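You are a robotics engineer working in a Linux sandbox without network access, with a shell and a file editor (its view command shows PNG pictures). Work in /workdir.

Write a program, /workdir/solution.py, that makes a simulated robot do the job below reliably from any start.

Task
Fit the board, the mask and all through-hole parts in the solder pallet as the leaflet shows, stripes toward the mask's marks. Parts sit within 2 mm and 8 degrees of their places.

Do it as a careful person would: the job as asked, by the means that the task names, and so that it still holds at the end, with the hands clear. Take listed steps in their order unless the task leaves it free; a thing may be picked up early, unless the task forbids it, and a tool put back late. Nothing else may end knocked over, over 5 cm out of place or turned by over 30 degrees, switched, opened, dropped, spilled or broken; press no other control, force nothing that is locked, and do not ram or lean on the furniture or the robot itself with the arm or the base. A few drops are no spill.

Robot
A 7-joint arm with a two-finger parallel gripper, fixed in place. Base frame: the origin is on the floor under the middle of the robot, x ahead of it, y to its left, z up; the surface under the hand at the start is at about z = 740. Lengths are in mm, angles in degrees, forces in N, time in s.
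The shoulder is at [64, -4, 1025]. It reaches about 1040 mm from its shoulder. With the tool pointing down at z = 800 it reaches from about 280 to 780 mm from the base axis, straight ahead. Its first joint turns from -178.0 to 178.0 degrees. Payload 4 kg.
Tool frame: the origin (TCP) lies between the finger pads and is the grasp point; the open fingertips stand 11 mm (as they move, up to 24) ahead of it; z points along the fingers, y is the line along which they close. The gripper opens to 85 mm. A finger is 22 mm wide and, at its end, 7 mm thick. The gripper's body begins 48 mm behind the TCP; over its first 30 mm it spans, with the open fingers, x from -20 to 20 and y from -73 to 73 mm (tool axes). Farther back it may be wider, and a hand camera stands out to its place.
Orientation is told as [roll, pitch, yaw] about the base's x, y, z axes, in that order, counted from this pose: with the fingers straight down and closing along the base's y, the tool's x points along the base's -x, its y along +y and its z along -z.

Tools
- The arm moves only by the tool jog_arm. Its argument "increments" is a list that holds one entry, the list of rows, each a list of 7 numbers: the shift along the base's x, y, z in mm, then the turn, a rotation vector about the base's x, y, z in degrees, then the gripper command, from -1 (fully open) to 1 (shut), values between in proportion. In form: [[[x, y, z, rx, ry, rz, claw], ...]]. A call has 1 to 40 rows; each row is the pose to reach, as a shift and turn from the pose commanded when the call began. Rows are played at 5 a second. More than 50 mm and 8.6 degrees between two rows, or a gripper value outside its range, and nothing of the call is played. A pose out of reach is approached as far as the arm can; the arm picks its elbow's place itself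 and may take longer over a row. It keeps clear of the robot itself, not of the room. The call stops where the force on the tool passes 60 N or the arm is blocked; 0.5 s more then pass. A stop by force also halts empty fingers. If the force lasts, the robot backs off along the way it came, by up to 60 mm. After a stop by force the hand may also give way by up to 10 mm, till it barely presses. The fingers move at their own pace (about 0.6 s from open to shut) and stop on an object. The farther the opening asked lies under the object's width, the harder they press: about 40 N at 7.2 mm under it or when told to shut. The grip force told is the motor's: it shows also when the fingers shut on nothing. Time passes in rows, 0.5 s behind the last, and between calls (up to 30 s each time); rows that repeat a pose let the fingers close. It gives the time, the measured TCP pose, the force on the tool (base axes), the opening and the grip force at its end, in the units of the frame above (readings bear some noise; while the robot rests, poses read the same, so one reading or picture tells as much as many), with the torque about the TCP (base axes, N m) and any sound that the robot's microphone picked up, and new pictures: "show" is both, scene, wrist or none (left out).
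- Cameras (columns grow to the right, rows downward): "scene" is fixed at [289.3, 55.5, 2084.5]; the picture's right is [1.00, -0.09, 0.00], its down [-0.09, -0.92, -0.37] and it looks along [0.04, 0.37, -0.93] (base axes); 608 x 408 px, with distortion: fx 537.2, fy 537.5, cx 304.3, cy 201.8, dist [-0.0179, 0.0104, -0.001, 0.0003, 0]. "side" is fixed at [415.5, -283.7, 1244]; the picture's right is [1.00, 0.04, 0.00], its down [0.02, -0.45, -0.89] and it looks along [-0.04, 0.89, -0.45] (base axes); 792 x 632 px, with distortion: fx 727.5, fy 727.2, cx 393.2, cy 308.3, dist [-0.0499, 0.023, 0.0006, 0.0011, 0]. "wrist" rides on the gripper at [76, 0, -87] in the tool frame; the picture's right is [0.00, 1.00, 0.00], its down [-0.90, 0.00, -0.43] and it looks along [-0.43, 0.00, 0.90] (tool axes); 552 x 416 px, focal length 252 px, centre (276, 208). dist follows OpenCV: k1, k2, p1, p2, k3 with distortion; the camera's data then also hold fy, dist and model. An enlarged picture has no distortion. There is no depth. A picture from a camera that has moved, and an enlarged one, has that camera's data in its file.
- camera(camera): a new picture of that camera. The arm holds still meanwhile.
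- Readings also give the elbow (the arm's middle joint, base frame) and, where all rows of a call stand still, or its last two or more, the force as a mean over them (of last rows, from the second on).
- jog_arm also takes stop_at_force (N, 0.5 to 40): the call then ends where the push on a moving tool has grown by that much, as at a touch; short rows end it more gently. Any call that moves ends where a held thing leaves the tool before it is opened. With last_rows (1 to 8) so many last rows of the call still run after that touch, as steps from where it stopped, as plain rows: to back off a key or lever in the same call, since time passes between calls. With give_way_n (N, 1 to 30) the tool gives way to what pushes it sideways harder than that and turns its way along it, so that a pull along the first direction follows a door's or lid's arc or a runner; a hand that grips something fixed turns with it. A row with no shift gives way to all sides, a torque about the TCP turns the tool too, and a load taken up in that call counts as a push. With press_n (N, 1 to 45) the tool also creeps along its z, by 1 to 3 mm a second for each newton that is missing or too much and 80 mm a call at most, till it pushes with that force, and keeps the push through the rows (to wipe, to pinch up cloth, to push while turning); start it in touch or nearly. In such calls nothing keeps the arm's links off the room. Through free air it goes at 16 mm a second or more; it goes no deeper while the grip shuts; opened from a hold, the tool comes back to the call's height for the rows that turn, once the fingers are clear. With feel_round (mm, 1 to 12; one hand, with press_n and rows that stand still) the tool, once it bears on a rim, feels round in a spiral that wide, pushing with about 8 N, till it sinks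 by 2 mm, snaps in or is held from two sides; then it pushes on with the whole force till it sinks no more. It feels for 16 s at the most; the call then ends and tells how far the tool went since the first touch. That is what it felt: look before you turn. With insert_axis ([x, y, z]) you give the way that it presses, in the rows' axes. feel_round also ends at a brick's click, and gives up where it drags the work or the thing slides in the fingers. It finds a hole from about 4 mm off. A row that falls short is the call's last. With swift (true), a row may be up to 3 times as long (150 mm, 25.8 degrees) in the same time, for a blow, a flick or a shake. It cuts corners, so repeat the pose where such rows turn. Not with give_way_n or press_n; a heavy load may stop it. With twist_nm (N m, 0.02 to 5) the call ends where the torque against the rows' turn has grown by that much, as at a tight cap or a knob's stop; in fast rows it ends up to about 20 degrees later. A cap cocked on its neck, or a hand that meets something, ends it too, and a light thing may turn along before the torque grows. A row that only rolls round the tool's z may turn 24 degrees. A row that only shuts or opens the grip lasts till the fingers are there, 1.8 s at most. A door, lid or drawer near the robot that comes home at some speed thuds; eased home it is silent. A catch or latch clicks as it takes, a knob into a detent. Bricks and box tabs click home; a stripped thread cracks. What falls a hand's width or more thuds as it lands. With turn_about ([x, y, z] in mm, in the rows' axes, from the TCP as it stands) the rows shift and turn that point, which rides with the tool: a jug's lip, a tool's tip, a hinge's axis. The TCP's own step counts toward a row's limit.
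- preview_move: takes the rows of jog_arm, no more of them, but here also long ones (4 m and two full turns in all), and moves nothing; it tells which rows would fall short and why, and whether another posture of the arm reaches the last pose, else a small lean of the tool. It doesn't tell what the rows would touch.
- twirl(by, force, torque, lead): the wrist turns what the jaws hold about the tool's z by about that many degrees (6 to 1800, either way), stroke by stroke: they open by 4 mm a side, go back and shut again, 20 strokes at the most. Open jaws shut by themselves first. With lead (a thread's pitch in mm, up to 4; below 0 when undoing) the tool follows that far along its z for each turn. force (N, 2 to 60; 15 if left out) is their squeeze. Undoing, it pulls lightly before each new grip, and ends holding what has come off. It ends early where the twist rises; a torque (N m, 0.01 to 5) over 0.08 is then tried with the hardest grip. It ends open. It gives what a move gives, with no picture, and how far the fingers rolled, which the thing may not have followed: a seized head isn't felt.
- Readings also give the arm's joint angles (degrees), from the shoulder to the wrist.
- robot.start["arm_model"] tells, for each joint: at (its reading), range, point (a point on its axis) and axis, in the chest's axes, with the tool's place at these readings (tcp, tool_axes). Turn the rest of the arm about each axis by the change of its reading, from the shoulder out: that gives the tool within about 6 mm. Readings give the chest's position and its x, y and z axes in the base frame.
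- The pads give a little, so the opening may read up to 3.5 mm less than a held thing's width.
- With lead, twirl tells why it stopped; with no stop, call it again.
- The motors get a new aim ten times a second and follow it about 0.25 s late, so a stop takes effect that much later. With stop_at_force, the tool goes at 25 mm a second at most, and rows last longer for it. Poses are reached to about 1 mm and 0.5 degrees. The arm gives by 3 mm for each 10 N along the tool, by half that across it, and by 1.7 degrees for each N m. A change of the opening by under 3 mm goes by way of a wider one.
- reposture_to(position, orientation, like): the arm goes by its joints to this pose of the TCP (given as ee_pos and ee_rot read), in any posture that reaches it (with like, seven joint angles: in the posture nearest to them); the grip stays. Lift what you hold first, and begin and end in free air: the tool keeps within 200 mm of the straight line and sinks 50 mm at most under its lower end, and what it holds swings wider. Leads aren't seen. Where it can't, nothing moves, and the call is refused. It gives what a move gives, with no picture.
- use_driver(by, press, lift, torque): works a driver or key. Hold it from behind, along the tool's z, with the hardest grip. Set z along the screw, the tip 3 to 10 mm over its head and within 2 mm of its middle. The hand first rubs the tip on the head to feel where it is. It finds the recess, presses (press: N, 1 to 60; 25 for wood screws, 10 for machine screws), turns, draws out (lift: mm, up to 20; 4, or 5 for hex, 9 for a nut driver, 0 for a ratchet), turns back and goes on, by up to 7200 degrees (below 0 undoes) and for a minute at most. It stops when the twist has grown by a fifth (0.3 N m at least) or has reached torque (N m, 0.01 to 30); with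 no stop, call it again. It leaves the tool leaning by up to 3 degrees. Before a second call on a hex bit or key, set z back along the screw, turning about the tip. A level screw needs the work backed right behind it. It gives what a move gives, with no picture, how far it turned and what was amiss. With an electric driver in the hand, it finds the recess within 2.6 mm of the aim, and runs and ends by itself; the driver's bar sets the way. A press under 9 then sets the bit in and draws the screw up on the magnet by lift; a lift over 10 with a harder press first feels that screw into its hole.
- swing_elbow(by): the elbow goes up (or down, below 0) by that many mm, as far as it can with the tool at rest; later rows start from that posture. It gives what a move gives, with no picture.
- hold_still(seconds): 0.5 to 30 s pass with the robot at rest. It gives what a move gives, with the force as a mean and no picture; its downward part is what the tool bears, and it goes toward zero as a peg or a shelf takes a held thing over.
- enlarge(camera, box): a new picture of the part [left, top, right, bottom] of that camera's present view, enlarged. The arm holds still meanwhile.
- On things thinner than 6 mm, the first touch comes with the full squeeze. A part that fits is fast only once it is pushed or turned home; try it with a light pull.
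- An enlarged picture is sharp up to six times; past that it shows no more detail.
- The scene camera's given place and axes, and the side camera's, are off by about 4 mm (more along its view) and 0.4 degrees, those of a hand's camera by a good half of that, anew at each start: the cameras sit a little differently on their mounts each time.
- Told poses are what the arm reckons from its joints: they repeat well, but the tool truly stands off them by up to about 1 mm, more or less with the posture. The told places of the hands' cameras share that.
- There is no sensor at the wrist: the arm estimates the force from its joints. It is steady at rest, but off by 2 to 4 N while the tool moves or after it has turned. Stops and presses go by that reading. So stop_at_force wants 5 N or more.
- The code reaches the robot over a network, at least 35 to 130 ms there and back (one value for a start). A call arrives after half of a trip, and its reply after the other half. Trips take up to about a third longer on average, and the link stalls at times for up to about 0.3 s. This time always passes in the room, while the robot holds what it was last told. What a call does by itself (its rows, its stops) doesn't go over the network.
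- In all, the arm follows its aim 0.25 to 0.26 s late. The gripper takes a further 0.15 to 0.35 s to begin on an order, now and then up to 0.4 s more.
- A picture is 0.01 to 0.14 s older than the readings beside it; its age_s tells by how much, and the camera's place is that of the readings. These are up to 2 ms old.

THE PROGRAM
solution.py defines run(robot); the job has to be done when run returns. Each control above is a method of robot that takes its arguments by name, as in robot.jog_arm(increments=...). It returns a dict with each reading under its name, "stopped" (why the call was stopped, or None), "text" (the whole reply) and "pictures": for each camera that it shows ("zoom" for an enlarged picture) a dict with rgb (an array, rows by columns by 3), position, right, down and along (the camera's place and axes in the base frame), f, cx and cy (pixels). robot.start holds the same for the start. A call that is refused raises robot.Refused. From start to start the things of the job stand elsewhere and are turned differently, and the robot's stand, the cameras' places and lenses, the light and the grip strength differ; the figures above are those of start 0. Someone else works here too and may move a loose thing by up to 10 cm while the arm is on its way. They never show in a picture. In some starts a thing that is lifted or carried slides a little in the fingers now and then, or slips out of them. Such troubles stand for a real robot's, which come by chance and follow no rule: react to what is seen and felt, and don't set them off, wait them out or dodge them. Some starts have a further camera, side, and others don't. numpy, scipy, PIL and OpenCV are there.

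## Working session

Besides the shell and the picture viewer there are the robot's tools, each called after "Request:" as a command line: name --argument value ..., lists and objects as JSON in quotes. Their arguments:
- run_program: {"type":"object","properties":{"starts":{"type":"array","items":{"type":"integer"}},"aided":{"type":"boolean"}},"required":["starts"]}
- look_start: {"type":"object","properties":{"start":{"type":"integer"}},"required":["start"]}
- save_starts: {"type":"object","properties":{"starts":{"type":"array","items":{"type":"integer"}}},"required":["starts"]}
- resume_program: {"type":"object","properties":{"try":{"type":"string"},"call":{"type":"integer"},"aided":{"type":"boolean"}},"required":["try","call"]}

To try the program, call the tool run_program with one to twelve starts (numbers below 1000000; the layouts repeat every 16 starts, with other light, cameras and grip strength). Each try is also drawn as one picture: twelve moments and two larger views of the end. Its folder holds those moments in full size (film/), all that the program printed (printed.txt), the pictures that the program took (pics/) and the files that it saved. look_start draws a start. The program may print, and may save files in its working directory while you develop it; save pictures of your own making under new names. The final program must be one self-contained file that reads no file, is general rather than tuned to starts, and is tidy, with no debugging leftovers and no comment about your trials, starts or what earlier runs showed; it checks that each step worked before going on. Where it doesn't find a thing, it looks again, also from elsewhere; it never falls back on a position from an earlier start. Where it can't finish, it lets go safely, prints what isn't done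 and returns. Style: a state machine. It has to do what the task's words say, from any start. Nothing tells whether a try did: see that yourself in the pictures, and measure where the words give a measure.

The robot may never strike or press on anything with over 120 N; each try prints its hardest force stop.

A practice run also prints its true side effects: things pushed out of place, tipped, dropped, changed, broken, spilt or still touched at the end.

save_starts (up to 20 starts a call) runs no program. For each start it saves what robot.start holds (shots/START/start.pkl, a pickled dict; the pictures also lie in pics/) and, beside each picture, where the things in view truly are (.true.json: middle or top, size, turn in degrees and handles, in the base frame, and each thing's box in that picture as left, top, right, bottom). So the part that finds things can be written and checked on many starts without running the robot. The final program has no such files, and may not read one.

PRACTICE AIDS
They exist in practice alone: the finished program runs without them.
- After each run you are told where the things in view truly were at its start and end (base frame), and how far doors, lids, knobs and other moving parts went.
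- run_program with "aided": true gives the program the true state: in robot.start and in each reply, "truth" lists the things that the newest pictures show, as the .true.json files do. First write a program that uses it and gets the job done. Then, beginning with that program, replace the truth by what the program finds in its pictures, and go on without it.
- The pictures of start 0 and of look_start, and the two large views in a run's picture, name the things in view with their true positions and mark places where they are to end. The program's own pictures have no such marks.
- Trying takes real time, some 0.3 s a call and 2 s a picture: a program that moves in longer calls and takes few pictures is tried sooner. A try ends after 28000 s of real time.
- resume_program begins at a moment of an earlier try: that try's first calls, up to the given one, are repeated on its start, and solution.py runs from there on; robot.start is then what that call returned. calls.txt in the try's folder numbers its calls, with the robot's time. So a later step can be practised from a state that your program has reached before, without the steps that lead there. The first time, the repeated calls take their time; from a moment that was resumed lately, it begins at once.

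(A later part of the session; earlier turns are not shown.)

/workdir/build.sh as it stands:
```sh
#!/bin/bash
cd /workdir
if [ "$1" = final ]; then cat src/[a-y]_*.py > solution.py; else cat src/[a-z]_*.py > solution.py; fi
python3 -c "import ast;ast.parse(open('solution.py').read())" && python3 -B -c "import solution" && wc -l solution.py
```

View /workdir/v/e1.png

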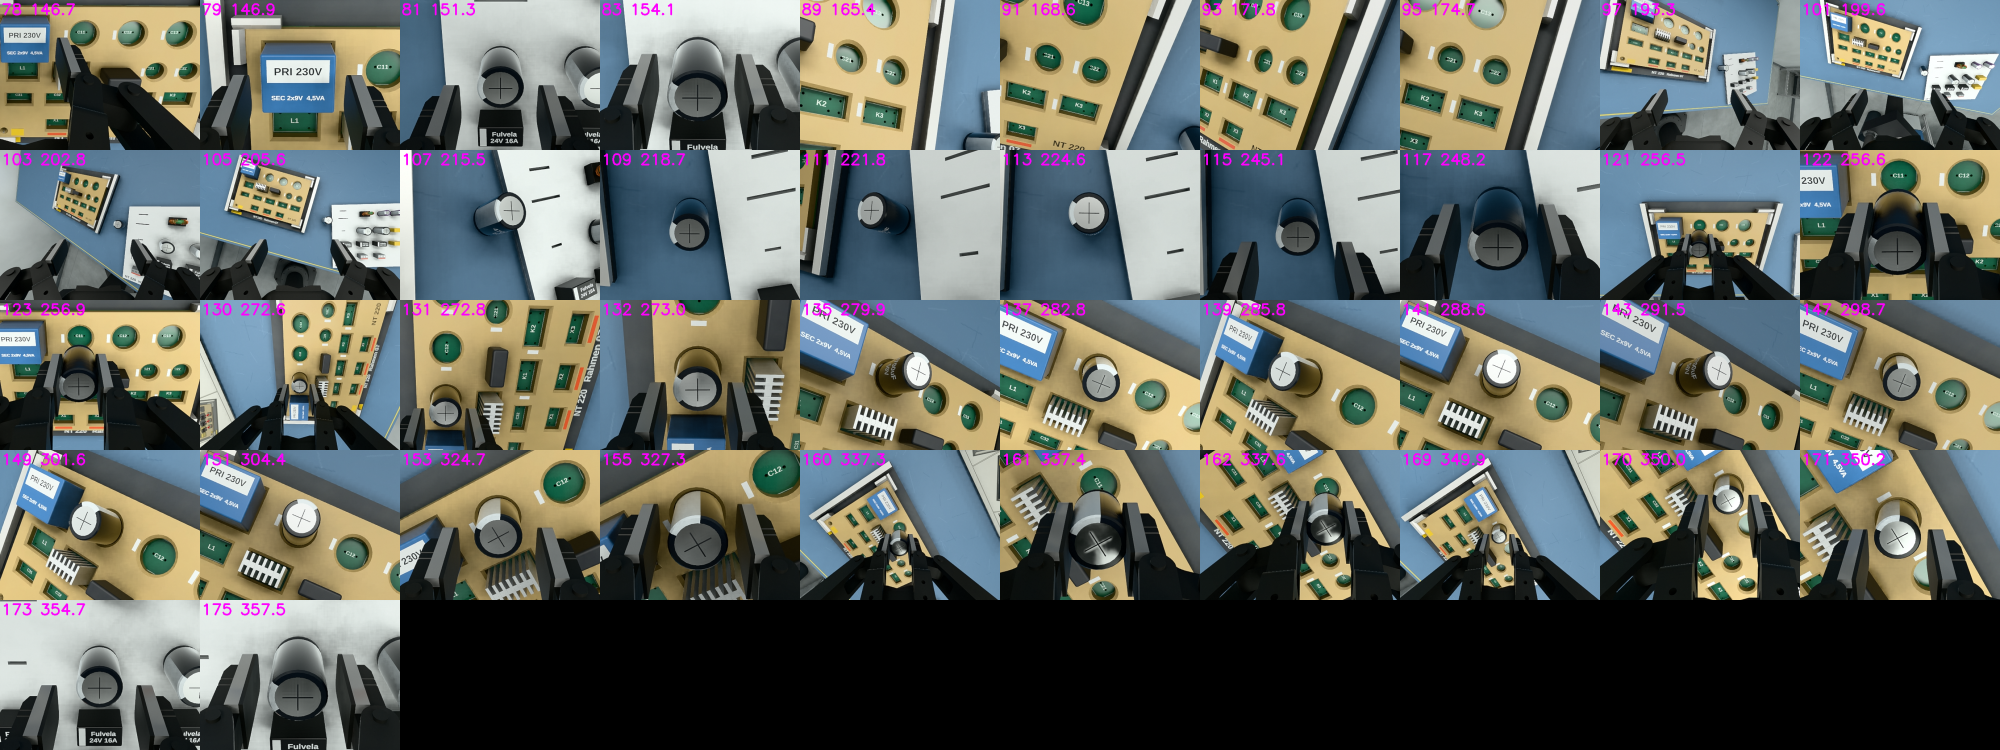

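View /workdir/v/e2.png

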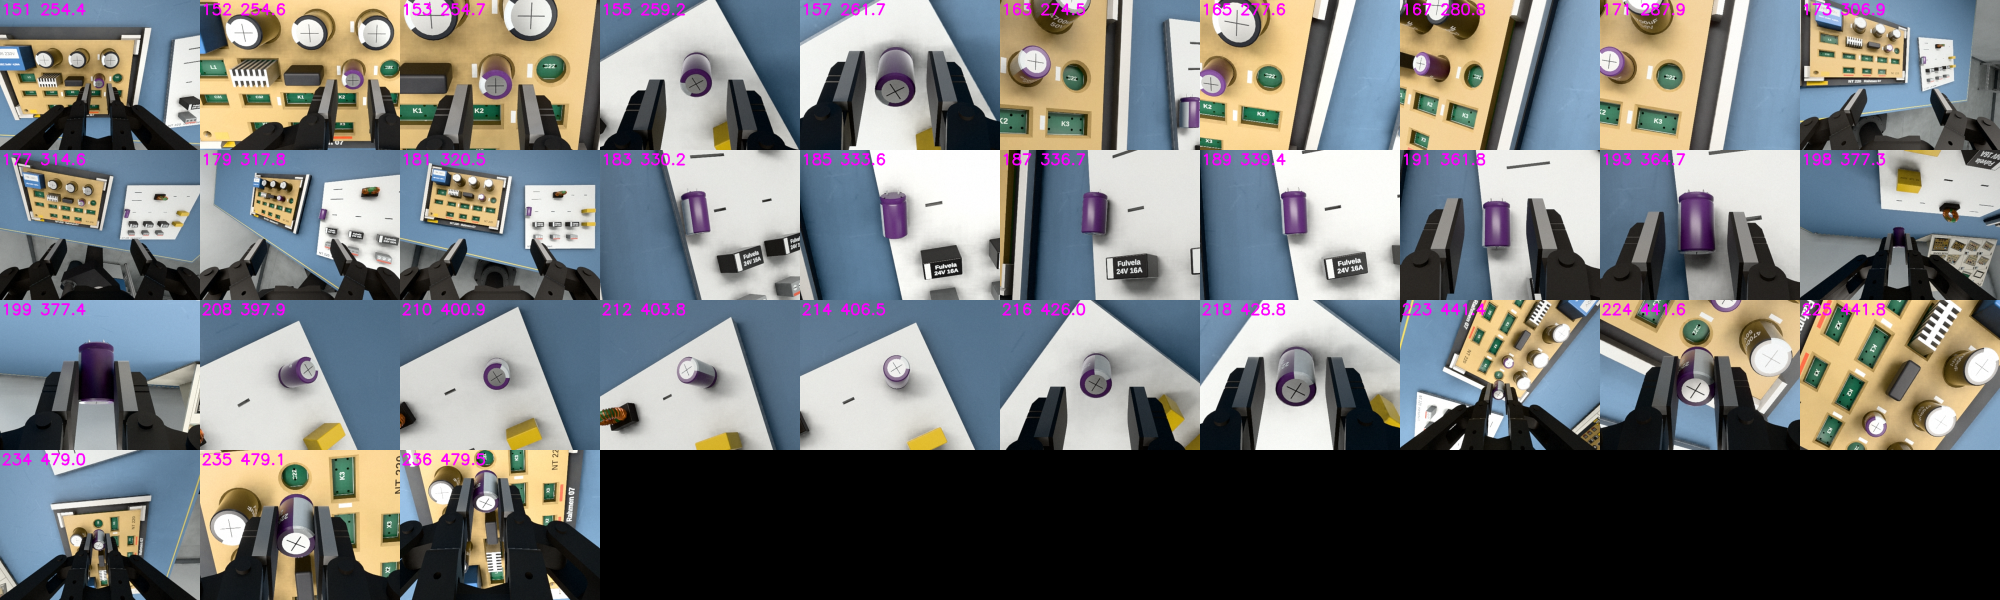

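Request:
run_program --starts '[60808,60202]' --aided true

```text
start 60808: the program ran to its end; ended at 1985 s after 902 calls; force stops 0; side effects: none; picture: runs/033_start60808/film.png
truly, at the start (base frame, mm): black solder pallet middle [330.0, 612.0, 751.0], turned -39.0 degrees; green power board middle [38.0, 727.0, 754.0], turned -45.0 degrees; beige placing mask middle [154.0, 868.0, 754.0], turned -42.0 degrees; blue transformer middle [567.0, 517.0, 762.0], turned -49.0 degrees; large black capacitor middle [526.0, 482.0, 765.0], turned -49.0 degrees; large black capacitor middle [561.0, 441.0, 765.0], turned -49.0 degrees; large black capacitor middle [596.0, 400.0, 765.0], turned -49.0 degrees; purple capacitor middle [645.0, 426.0, 761.0], turned -49.0 degrees; purple capacitor middle [672.0, 394.0, 761.0], turned -49.0 degrees; upright ring choke middle [611.0, 465.0, 764.0], turned -49.0 degrees; yellow film capacitor middle [630.0, 360.0, 758.0], turned -49.0 degrees; yellow film capacitor middle [598.0, 333.0, 758.0], turned -49.0 degrees; black power relay middle [494.0, 454.0, 758.0], turned -49.0 degrees; black power relay middle [529.0, 413.0, 758.0], turned -49.0 degrees; black power relay middle [564.0, 372.0, 758.0], turned -49.0 degrees; grey screw terminal middle [464.0, 428.0, 757.0], turned -49.0 degrees
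truly, at the end (base frame, mm): black solder pallet middle [330.0, 612.0, 751.0], turned -39.0 degrees; green power board middle [330.0, 612.0, 764.0], turned -39.0 degrees; beige placing mask middle [330.0, 612.0, 766.0], turned -39.0 degrees; blue transformer middle [300.0, 699.0, 765.0], turned -39.0 degrees; large black capacitor middle [344.0, 663.0, 768.0], turned -40.0 degrees; large black capacitor middle [379.0, 634.0, 768.0], turned -39.0 degrees; large black capacitor middle [415.0, 605.0, 768.0], turned -39.0 degrees; purple capacitor middle [377.0, 584.0, 764.0], turned -40.0 degrees; purple capacitor middle [403.0, 562.0, 764.0], turned -37.0 degrees; upright ring choke middle [273.0, 669.0, 767.0], turned -39.0 degrees; yellow film capacitor middle [249.0, 646.0, 761.0], turned -40.0 degrees; yellow film capacitor middle [282.0, 619.0, 761.0], turned -39.0 degrees; black power relay middle [314.0, 592.0, 761.0], turned -39.0 degrees; black power relay middle [379.0, 539.0, 761.0], turned -39.0 degrees; black power relay middle [347.0, 566.0, 761.0], turned -40.0 degrees; grey screw terminal middle [260.0, 593.0, 760.0], turned -39.0 degrees
All is fitted.
0 loc MOVE ok
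1 loc MOVE ok
4 MOVE ok loc appro MOVE ok
5 MOVE ok loc MOVE ok
6 MOVE ok loc appro MOVE coax ok
7 MOVE ok loc appro MOVE ok
10 MOVE coax ok locat searc locat searc asses MOVE coax carry align inser coax ok
11 MOVE ok loc
13 MOVE ok locat searc asses MOVE ok
calls 902 t 1985.3 real 2686 cpu 597

start 60202: the program ran to its end; ended at 582 s after 365 calls; force stops 0; side effects: none; picture: runs/033_start60202/film.png
truly, at the start (base frame, mm): black solder pallet middle [295.0, 595.0, 751.0], turned -45.0 degrees; green power board middle [42.0, 719.0, 754.0], turned -48.0 degrees; beige placing mask middle [170.0, 863.0, 754.0], turned -45.0 degrees; blue transformer middle [466.0, 424.0, 762.0], turned -28.0 degrees; large black capacitor middle [440.0, 376.0, 765.0], turned -28.0 degrees; large black capacitor middle [488.0, 351.0, 765.0], turned -28.0 degrees; large black capacitor middle [536.0, 326.0, 765.0], turned -28.0 degrees; purple capacitor middle [572.0, 368.0, 761.0], turned -28.0 degrees; purple capacitor middle [609.0, 348.0, 761.0], turned -28.0 degrees; upright ring choke middle [526.0, 392.0, 764.0], turned -28.0 degrees; yellow film capacitor middle [582.0, 301.0, 758.0], turned -28.0 degrees; yellow film capacitor middle [562.0, 264.0, 758.0], turned -28.0 degrees; black power relay middle [421.0, 339.0, 758.0], turned -28.0 degrees; black power relay middle [468.0, 314.0, 758.0], turned -28.0 degrees; black power relay middle [516.0, 289.0, 758.0], turned -28.0 degrees; grey screw terminal middle [402.0, 304.0, 757.0], turned -28.0 degrees
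truly, at the end (base frame, mm): black solder pallet middle [295.0, 595.0, 751.0], turned -45.0 degrees; green power board middle [295.0, 595.0, 764.0], turned -45.0 degrees; beige placing mask middle [295.0, 595.0, 766.0], turned -45.0 degrees; blue transformer middle [275.0, 685.0, 765.0], turned -45.0 degrees; large black capacitor middle [314.0, 645.0, 768.0], turned -45.0 degrees; large black capacitor middle [347.0, 612.0, 768.0], turned -45.0 degrees; large black capacitor middle [379.0, 579.0, 768.0], turned -45.0 degrees; purple capacitor middle [339.0, 562.0, 764.0], turned -45.0 degrees; purple capacitor middle [363.0, 538.0, 764.0], turned -45.0 degrees; upright ring choke middle [245.0, 658.0, 767.0], turned -45.0 degrees; yellow film capacitor middle [218.0, 638.0, 761.0], turned -46.0 degrees; yellow film capacitor middle [248.0, 608.0, 761.0], turned -45.0 degrees; black power relay middle [278.0, 578.0, 761.0], turned -45.0 degrees; black power relay middle [337.0, 518.0, 761.0], turned -45.0 degrees; black power relay middle [307.0, 548.0, 761.0], turned -45.0 degrees; grey screw terminal middle [224.0, 584.0, 760.0], turned -45.0 degrees
All is fitted.
0 loc MOVE ok
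1 loc MOVE ok
14 MOVE coax ok
calls 365 t 582.3 real 736 cpu 32
```

```bash
cd /workdir && ./build.sh final; L=runs/033_start60808/log.txt; grep -n "mount_error\|calibrate =" $L | cut -c1-220; grep -n "INSPECT" $L; n=$(grep -n "INSPECT" $L | head -1 | cut -d: -f1); sed -n "$((n-12)),$((n+75))p" $L | grep -v stripe_turned | cut -c1-200
```

```text
2009 solution.py
45: 15      mount_error pallet = ([ 2.68 -3.39  0.16] [-0.26 -0.28 -0.02], [329.9  613.38 738.47] [  0.     0.   -39.57], 0.91)  
46: 15    calibrate = True  2.3s
962:353 == INSPECT None t 565.1
1819:755 == INSPECT None t 1701.5
2269:891 == INSPECT None t 1967.2
349       jog 4 [ 0.   0.   0.  -0.   0.   0.   0.4]  -> [324.3, 541.3, 786.4] [-0.1, 0.0, -129.2] F [0.1, -0.6, -0.8] w 26.9 j -18 18 58 -25 t 563.1  
350       jog 7 [ 0.   0.  34.1  0.  -0.  -0.   0.4]  -> [323.8, 541.0, 820.6] [-0.1, 0.0, -129.2] F [0.5, 0.5, -0.6] w 26.9 j -19 17 61 -24 t 565.1  
350 == VERIFY 16 screw terminal t 565.1
351      fit mask = ([329.29 613.57 750.02] [  0.     0.   -39.55], 0.96) d [-0.11  0.15 -0.  ] [ 0.  0. -0.] 
352      fit mask = ([329.33 613.52 749.98] [  0.     0.   -39.55], 0.95) d [ 0.07 -0.01 -0.05] [0.   0.   0.01] 
352    track_pallet = True  
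353      fit screw terminal = ([324.12 541.32 750.59] [  0.1   -0.38 -39.4 ], 0.96) d [-0.05  0.01  0.61] [ 0.1  -0.38  0.14] 
353      fit screw terminal = ([324.12 541.3  753.08] [ -0.05  -0.14 -39.25], 0.64) d [-0.03 -0.01 -0.71] [-0.05 -0.14  0.29] 
353      fit screw terminal = ([324.05 541.36 770.6 ] [-179.98   -0.27  -38.95], 0.59) d [-0.13  0.01 -0.62] [ 0.02  0.27 -0.6 ] 
353    sits screw terminal = True  
353 == CHOOSE 16 screw terminal t 565.1
353 == INSPECT None t 565.1
354       jog 9 [-58.5  25.9  63.5   4.8 -20.6  15.3  -1. ]  -> [265.8, 567.9, 884.4] [15.3, 14.7, -111.7] F [0.8, -0.5, -0.6] w 85.2 j -11 34 51 -34 t 568.1  
355      fit mask = ([329.25 613.56 750.1 ] [  0.    -0.   -39.51], 0.97) d [-0.09 -0.02  0.11] [ 0.   -0.    0.04] 
356      fit mask = ([329.28 613.57 750.22] [  0.    -0.   -39.49], 0.97) d [0.02 0.03 0.24] [ 0.   -0.    0.01] 
356    track_pallet = True  
358       jog 9 [ 72.5 -31.9   0.1  11.9  27.1   3.9  -1. ]  -> [338.2, 535.1, 884.0] [-15.0, 14.8, -115.5] F [0.6, 0.6, -0.7] w 85.2 j -36 11 46 2 t 571.1  
359      fit mask = ([328.76 613.47 750.14] [ -0.    -0.01 -39.5 ], 0.95) d [-0.34 -0.4  -0.08] [-0.   -0.01 -0.  ] 
360      fit mask = ([328.78 613.5  749.99] [ -0.    -0.01 -39.5 ], 0.98) d [-0.01  0.03 -0.23] [-0.   -0.01 -0.  ] 
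360    track_pallet = True  
361      fit transformer = ([299.13 700.16 750.31] [  0.01   0.17 -39.65], 0.74) d [0.01 0.01 0.32] [ 0.01  0.17 -0.15] 
361      fit transformer = ([299.16 700.18 753.05] [  0.14   0.06 -39.91], 0.49) d [ 0.01  0.04 -0.75] [ 0.14  0.06 -0.41] 
361      fit transformer = ([299.21 700.11 780.31] [179.98   0.19 -39.79], 0.60) d [ 0.09 -0.03 -0.32] [-0.02 -0.19  0.29] 
361    sits transformer = True  
361      fit large capacitor = ([342.28 664.54 750.68] [ -0.05   0.39 -40.69], 0.77) d [-0.05 -0.02  0.69] [-0.05  0.39 -1.19] 
361      fit large capacitor = ([342.31 664.59 752.99] [  0.2    0.5  -40.88], 0.69) d [-0.05  0.03 -0.8 ] [ 0.2   0.5  -1.38] 
361      fit large capacitor = ([342.41 664.48 786.76] [179.95   0.14 -40.53], 0.79) d [ 0.1  -0.01 -0.77] [-0.05 -0.14  1.03] 
361    sits large capacitor = True  
361      fit large capacitor = ([377.77 635.34 751.23] [  0.06   0.42 -39.7 ], 0.76) d [-0.08  0.01  1.24] [ 0.06  0.42 -0.2 ] 
361      fit large capacitor = ([377.8  635.35 752.56] [  0.17   0.38 -39.92], 0.78) d [-0.07  0.04 -1.23] [ 0.17  0.38 -0.43] 
361      fit large capacitor = ([377.9  635.24 787.15] [179.94   0.18 -39.47], 0.75) d [ 0.08 -0.02 -1.15] [-0.06 -0.18 -0.03] 
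361    sits large capacitor = True  
361      fit large capacitor = ([413.36 606.07 752.11] [  0.27   0.   -39.02], 0.86) d [-0.01  0.06  2.12] [0.27 0.   0.48] 
361      fit large capacitor = ([413.36 606.07 752.14] [  0.28  -0.01 -39.04], 0.86) d [-0.01  0.06 -1.65] [ 0.28 -0.01  0.46] 
361      fit large capacitor = ([413.29 605.98 787.95] [-179.88    0.    -39.16], 0.82) d [ 0.    0.05 -1.96] [ 0.12 -0.   -0.33] 
362       jog 13 [ -1.5  34.6 -50.3 -16.2 -43.7 -13.   -1. ]  -> [336.5, 569.8, 833.7] [33.1, 19.1, -114.5] F [-0.9, -0.7, 1.5] w 85.2 j 6 44 50 -50 t 575.3  
364       jog 11 [56.6  1.8 33.8 -1.2 37.7 -0.  -1. ]  -> [393.1, 571.3, 867.7] [0.1, -0.1, -120.2] F [-0.2, 0.2, -0.4] w 85.2 j -18 16 78 -7 t 578.3  
366       jog 11 [ 26.4 -50.  -33.8  33.4  17.6  -0.   -1. ]  -> [419.3, 521.4, 834.1] [-33.2, 19.0, -125.7] F [1.5, 2.5, 0.7] w 85.2 j -43 -1 42 22 t 581.3  
368       jog 10 [-45.6  16.9   7.5 -11.9 -29.   -6.9  -1. ]  -> [373.9, 538.4, 841.6] [0.0, 24.9, -120.2] F [0.8, 1.0, -0.9] w 85.2 j -6 12 20 -10 t 584.1  
369      fit large capacitor = ([413.31 606.02 750.97] [ -0.48  -0.01 -39.61], 0.67) d [-0.01 -0.    0.98] [-0.48 -0.01 -0.11] 
369      fit large capacitor = ([413.26 606.01 753.91] [ -0.61   0.11 -39.64], 0.52) d [-0.05 -0.05  0.12] [-0.61  0.11 -0.14] 
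369      fit large capacitor = ([413.4  606.2  787.13] [179.81  -0.09 -39.49], 0.66) d [-0.06 -0.19 -1.14] [-0.19  0.09 -0.01] 
369    sits large capacitor = True  
369      fit purple capacitor = ([375.53 585.35 752.28] [ -0.17   0.14 -39.24], 0.78) d [-0.02  0.02  2.29] [-0.17  0.14  0.25] 
369      fit purple capacitor = ([375.53 585.35 752.36] [ -0.16   0.12 -39.24], 0.78) d [-0.02  0.02 -1.43] [-0.16  0.12  0.26] 
369      fit purple capacitor = ([375.52 585.37 776.69] [179.98  -0.07 -39.36], 0.72) d [-0.04 -0.03  1.3 ] [-0.02  0.07 -0.14] 
370       jog 10 [-73.7   8.2 -11.6 -19.  -25.   -5.   -1. ]  -> [300.1, 547.3, 830.2] [33.5, 18.8, -112.4] F [0.3, -0.8, 1.2] w 85.2 j 28 25 40 -40 t 587.1  
372       jog 12 [60.7 11.3 36.8 -6.6 40.  -1.4 -1. ]  -> [360.9, 557.3, 866.0] [0.1, -4.8, -118.3] F [0.1, -1.7, 1.6] w 85.2 j 1 0 81 0 t 590.3  
374       jog 12 [ 23.8 -56.8 -36.7  37.1  16.5  -1.4  -1. ]  -> [384.7, 501.3, 829.6] [-33.2, 18.9, -124.0] F [-1.1, 0.9, 0.0] w 85.2 j -28 -24 40 40 t 593.5  
376       jog 10 [-43.1  21.2  14.2 -15.3 -27.3  -5.5  -1. ]  -> [342.0, 522.6, 843.4] [0.0, 19.7, -118.3] F [0.8, 2.2, -0.2] w 85.2 j 5 -8 26 7 t 596.2  
377      fit purple capacitor = ([375.53 585.35 749.25] [ -0.15   0.28 -38.26], 0.59) d [-0.02  0.01 -0.74] [-0.15  0.28  1.24] 
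377      fit purple capacitor = ([375.55 585.33 754.85] [ -0.13   0.03 -38.41], 0.51) d [0.02 0.01 1.05] [-0.13  0.03  1.09] 
377      fit purple capacitor = ([375.61 585.35 777.37] [179.89   0.09 -38.25], 0.59) d [ 0.05 -0.07  0.62] [-0.11 -0.09 -1.25] 
377    sits purple capacitor = True  
377      fit purple capacitor = ([401.78 563.7  752.11] [ -0.15  -0.12 -39.41], 0.84) d [0.01 0.   2.12] [-0.15 -0.12  0.08] 
377      fit purple capacitor = ([401.78 563.7  752.17] [ -0.15  -0.14 -39.43], 0.84) d [ 0.01  0.   -1.62] [-0.15 -0.14  0.07] 
377      fit purple capacitor = ([401.82 563.71 777.25] [179.93   0.08 -39.37], 0.73) d [ 0.03 -0.04  0.74] [-0.07 -0.08 -0.13] 
378       jog 10 [-17.1   6.5 -14.  -15.1 -27.5  -8.3  -1. ]  -> [324.6, 528.7, 830.4] [33.1, 19.0, -115.6] F [-2.2, -0.3, 1.2] w 85.2 j 41 8 37 -28 t 599.3  
380       jog 12 [61.1  8.4 36.8 -4.7 40.3 -1.4 -1. ]  -> [385.9, 537.6, 866.8] [0.0, -4.8, -121.5] F [1.3, -0.4, 0.5] w 85.2 j 14 -12 80 6 t 602.5  
382       jog 12 [ 20.9 -58.2 -36.9  37.9  14.5  -1.3  -1. ]  -> [406.3, 479.3, 829.6] [-33.2, 19.1, -126.6] F [-0.1, 0.5, -0.6] w 85.2 j -12 -42 45 54 t 605.6  
384       jog 10 [-41.8  23.4  14.2 -16.7 -26.5  -5.6  -1. ]  -> [364.3, 502.3, 844.0] [0.1, 20.1, -121.3] F [-1.0, 0.9, 0.4] w 85.2 j 16 -23 27 20 t 608.4  
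385      fit purple capacitor = ([401.76 563.72 748.49] [ -0.26   0.11 -39.46], 0.41) d [-0.02  0.   -1.5 ] [-0.26  0.11  0.04] 
385      fit purple capacitor = ([401.78 563.74 752.07] [ -0.03   0.1  -39.41], 0.33) d [-0.02  0.03 -1.72] [-0.03  0.1   0.09] 
385      fit purple capacitor = ([401.82 563.74 776.91] [179.89   0.04 -39.05], 0.41) d [ 0.02 -0.07  1.08] [-0.11 -0.04 -0.45] 
```

```bash
cd /workdir && L=runs/033_start60808/log.txt; sed -n 1,60p $L | cut -c1-190 | grep -v match_plate; grep -n "BENCH_HEIGHT *[,=].*=\|^BENCH_HEIGHT" src/*.py | head -3; for d in runs/03[013]_*; do echo ${d##*start} $(grep "mount_error" $d/log.txt | cut -c30-140); done
```

```text
  0 == SURVEY None t 0
  2       jog 22 [-108.5  323.7 -174.4   18.3   12.7 -117.1   -1. ]  -> [309.1, 516.6, 882.5] [-1.1, 17.8, -118.7] F [0.6, 3.1, -0.8] w 85.2 j -6 5 33 -7 t 6.0  
  3       jog 8 [-10.8  32.1 -17.3   3.2   2.8 -11.1  -1. ]  -> [298.0, 548.7, 864.5] [-5.5, 19.2, -130.8] F [0.7, 2.1, -2.8] w 85.2 j -1 2 30 -18 t 8.3  
  4      fit pallet = ([328.25 612.69 739.8 ] [  0.36  -0.12 -39.57], 0.89) d [ 0.32  0.21 -0.2 ] [ 0.36 -0.12 -0.32] 
  4      stripe_turned pallet = [328.25 612.69 739.8 ] [  0.36  -0.12 -39.57]  
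  4      fit pallet = ([328.28 612.73 739.8 ] [ -0.34   0.13 140.42], 0.69) d [-0.32 -0.26 -0.2 ] [-0.34  0.13 -0.33] 
  4      stripe_turned pallet = [328.28 612.73 739.8 ] [  0.34  -0.13 -39.58]  
  4      fit pallet = ([328.47 612.77 739.8 ] [  0.    -0.   -39.52], 0.89) d [ 0.11  0.2  -0.  ] [ 0.   -0.    0.05] 
  4    locate_plate pallet = True  0.9s
  4 == CALIBRATE None t 8.3
  5       jog 9 [ 17.9  35.3  24.  -19.2   5.6  16.1  -1. ]  -> [316.1, 584.2, 888.6] [0.0, 0.1, -113.8] F [1.0, 0.8, -1.1] w 85.2 j -6 5 75 -2 t 11.8  
  6      fit pallet = ([327.5  612.28 739.66] [  0.35  -0.26 -39.43], 0.94) d [-0.01  0.71 -0.14] [ 0.35 -0.26  0.09] 
  6      stripe_turned pallet = [327.5  612.28 739.66] [  0.35  -0.26 -39.43]  
  7       jog 22 [ 37.9   9.8  -0.1   1.6  -5.5 100.   -1. ]  -> [354.0, 593.4, 888.7] [5.1, -0.8, -13.9] F [-0.3, 1.0, 0.7] w 85.2 j -27 23 71 91 t 17.4  
  8       jog 2 [ 0.  0.  0. -0.  0.  0. -1.]  -> [354.0, 593.4, 888.6] [5.1, -0.8, -13.9] F [-0.2, 0.6, 0.3] w 85.2 j -27 23 71 91 t 18.4  
  9      fit pallet = ([330.94 611.49 739.12] [  0.32  -0.16 -39.46], 0.96) d [-0.77  0.13 -0.68] [ 0.32 -0.16 -0.44] 
  9      stripe_turned pallet = None  
 10       jog 17 [-90.4 -30.8 -21.4  20.5 -19.5 -58.6  -1. ]  -> [263.7, 563.2, 867.4] [32.1, -0.9, -73.9] F [-0.7, 1.3, -0.2] w 85.2 j 9 36 43 -3 t 23.0  
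 11      fit pallet = ([328.44 610.83 739.56] [  0.36   0.14 -39.34], 0.94) d [ 0.19  0.38 -0.24] [0.36 0.14 0.18] 
 11      stripe_turned pallet = [328.44 610.83 739.56] [  0.36   0.14 -39.34]  
 12       jog 22 [ 72.3 -31.8  -0.1  27.8  63.3 -71.4  -1. ]  -> [335.8, 531.2, 867.0] [-31.9, -0.8, -153.3] F [1.0, 3.4, -3.4] w 85.2 j -23 -21 40 -7 t 28.6  
 13      fit pallet = ([327.95 612.79 739.46] [  0.19  -0.47 -39.63], 0.93) d [ 0.58  0.53 -0.34] [ 0.19 -0.47  0.14] 
 13      stripe_turned pallet = None  
 14       jog 17 [-38.5  87.4  21.4 -28.2   1.9 -58.7  -1. ]  -> [297.1, 618.7, 888.8] [-5.0, -0.7, 146.4] F [-0.1, 1.6, -2.7] w 85.2 j 15 -13 70 -96 t 33.2  
 15      fit pallet = ([329.46 615.78 740.83] [  0.4   -0.2  -39.56], 0.90) d [1.47 0.41 1.04] [ 0.4  -0.2  -0.04] 
 15      stripe_turned pallet = [329.46 615.78 740.83] [  0.4   -0.2  -39.56]  
 15      mount_error pallet = ([ 2.68 -3.39  0.16] [-0.26 -0.28 -0.02], [329.9  613.38 738.47] [  0.     0.   -39.57], 0.91)  
 15    calibrate = True  2.3s
 16       jog 19 [ 211.8 -256.7  -24.1   -4.7  -22.7   73.8   -1. ]  -> [509.1, 362.1, 864.9] [1.2, 19.8, -137.8] F [-1.2, 3.3, -1.3] w 85.2 j -6 8 28 -4 t 38.3  
 17      fit tray = ([564.09 411.86 739.59] [  0.02   0.06 -49.58], 0.98) d [ 0.23  0.73 -0.41] [ 0.02  0.06 -0.58] 
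 17      stripe_turned tray = [564.09 411.86 739.59] [  0.02   0.06 -49.58]  
 17      fit tray = ([564.05 411.85 739.6 ] [ -0.07  -0.06 130.43], 0.97) d [-0.38 -0.54 -0.4 ] [-0.07 -0.06 -0.32] 
 17      stripe_turned tray = [564.05 411.85 739.6 ] [ -0.07  -0.06 130.43]  
 17      fit tray = ([564.07 411.9  739.59] [  0.     0.   -49.59], 0.99) d [-0.05  0.01 -0.  ] [ 0.    0.   -0.01] 
 17    locate_plate tray = True  0.8s
 17 == CHOOSE None t 38.3
 17 == LOCATE 0 board t 38.3
 18       jog 22 [-489.   304.     3.6    7.3   15.7    2.7   -1. ]  -> [19.9, 666.1, 867.6] [-15.7, 12.8, -139.8] F [0.5, 1.5, -3.0] w 85.2 j -1 2 38 -53 t 44.2  
src/b_shapes.py:138:BENCH_HEIGHT = 740.0
40001 ([-0.6 -0.58 -1.3 ] [0.2 0.14 0.12], [356.91 649.41 739.88] [ 0. 0. -49.59], 0.30)
40104 ([ 1.88 -0.17 0.65] [0.09 0.1 0.19], [330.03 610.82 740.06] [ 0. 0. -39.58], 0.13)
40207 ([ 1.08 -0.11 2.81] [ 0.23 0.01 -0.15], [339.47 634.19 739.66] [ 0. 0. -36.37], 0.23)
40296 ([-0.28 1.02 -0.59] [ 0.22 -0.15 0.14], [329.54 610.82 740.05] [ 0. 0. -39.52], 0.36)
40411 ([-2.77 1.37 -1.51] [-0.1 0.07 0.02], [312.12 604.47 739.98] [ 0. 0. -55.72], 0.10)
40508 ([ 0.17 -1.55 -2.63] [ 0.14 -0.26 -0.2 ], [311.81 617.72 740.11] [ 0. 0. -51.89], 0.32)
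40613 ([-0.52 -1.28 3.39] [-0.02 -0.01 -0.08], [306.94 583.18 739.97] [ 0. 0. -44.82], 0.32)
40706 ([-0.46 2.41 -0.13] [-0.11 0.13 -0.13], [348.03 633.2 739.45] [ 0. 0. -33.82], 0.40)
40810 ([1.18 1. 1.7 ] [ 0.12 0.08 -0.08], [294.95 595.18 739.89] [ 0. 0. -45.3], 0.20)
40912 ([-1.27 0.76 2.18] [ 0.02 -0.06 0.14], [341.65 607.22 739.9 ] [ 0. 0. -46.74], 0.28)
41022 ([-0.95 0.37 1.53] [ 0.01 -0.04 0.05], [311.04 582.58 739.95] [ 0. 0. -44.22], 0.29)
41135 ([ 2.42 0.41 -1.64] [-0.25 0.15 -0.29], [339.47 635.07 739.27] [ 0. 0. -36.09], 1.22) ([ 1.64 0.75 -1.99] [-0.29 0.23 -0.23], [339.24 634.63 740.17] [ 0. 0. -36.14], 0.52)
50003 ([ 2.56 -1.56 -6.03] [-0.08 -0.14 -0.02], [324.41 595.87 739.28] [ 0. 0. -41.99], 0.47)
50116 ([ 1.5 -0.68 2.65] [0.06 0.1 0.13], [296.53 577.14 740.43] [ 0. 0. -41.4], 0.34)
50215 ([ 1.83 -0.25 1.54] [-0.03 -0.01 -0.16], [339.49 626.85 739.61] [ 0. 0. -54.69], 0.35)
50313 ([-1.66 0.3 1.89] [-0.07 -0.19 -0.17], [369.69 636.69 740. ] [ 0. 0. -48.8], 0.22)
50413 ([ 2.44 -0.26 -1.43] [ 0.01 0.08 -0.15], [344.62 638.14 740.63] [ 0. 0. -53.58], 0.37)
50500 ([ 0.41 1.83 -10.83] [ 0.07 0.06 -0.27], [296.4 578.1 740.13] [ 0. 0. -41.27], 0.13)
50611 ([ 1.4 -0.42 1.5 ] [-0.12 0.09 -0.1 ], [323.53 595.51 740.39] [ 0. 0. -41.68], 0.23)
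50711 ([-0.03 -1.3 5.45] [ 0.03 -0.15 -0.12], [339.48 627.91 739.86] [ 0. 0. -54.6], 0.21)
50809 ([1.17 0.13 1.14] [-0.09 0.04 0.21], [370.1 636.22 739.35] [ 0. 0. -48.79], 0.36)
50902 ([ 1.45 0.29 -0.05] [0.07 0.36 0.21], [352.31 620.69 739.64] [ 0. 0. -42.68], 0.24)
51005 ([ 0.56 -0.91 3.31] [ 0.22 -0.1 -0.11], [345.59 638.09 739.81] [ 0. 0. -53.55], 0.34)
51106 ([ 3.36 -0.06 -2.42] [-0.1 0.04 0.09], [349.25 632.57 739.82] [ 0. 0. -34.12], 0.17)
60202 ([ 0.92 0.11 -1.4 ] [ 0.1 0.03 -0.02], [294.91 595.12 739.92] [ 0. 0. -45.32], 0.30)
60808 ([ 2.68 -3.39 0.16] [-0.26 -0.28 -0.02], [329.9 613.38 738.47] [ 0. 0. -39.57], 0.91)
```

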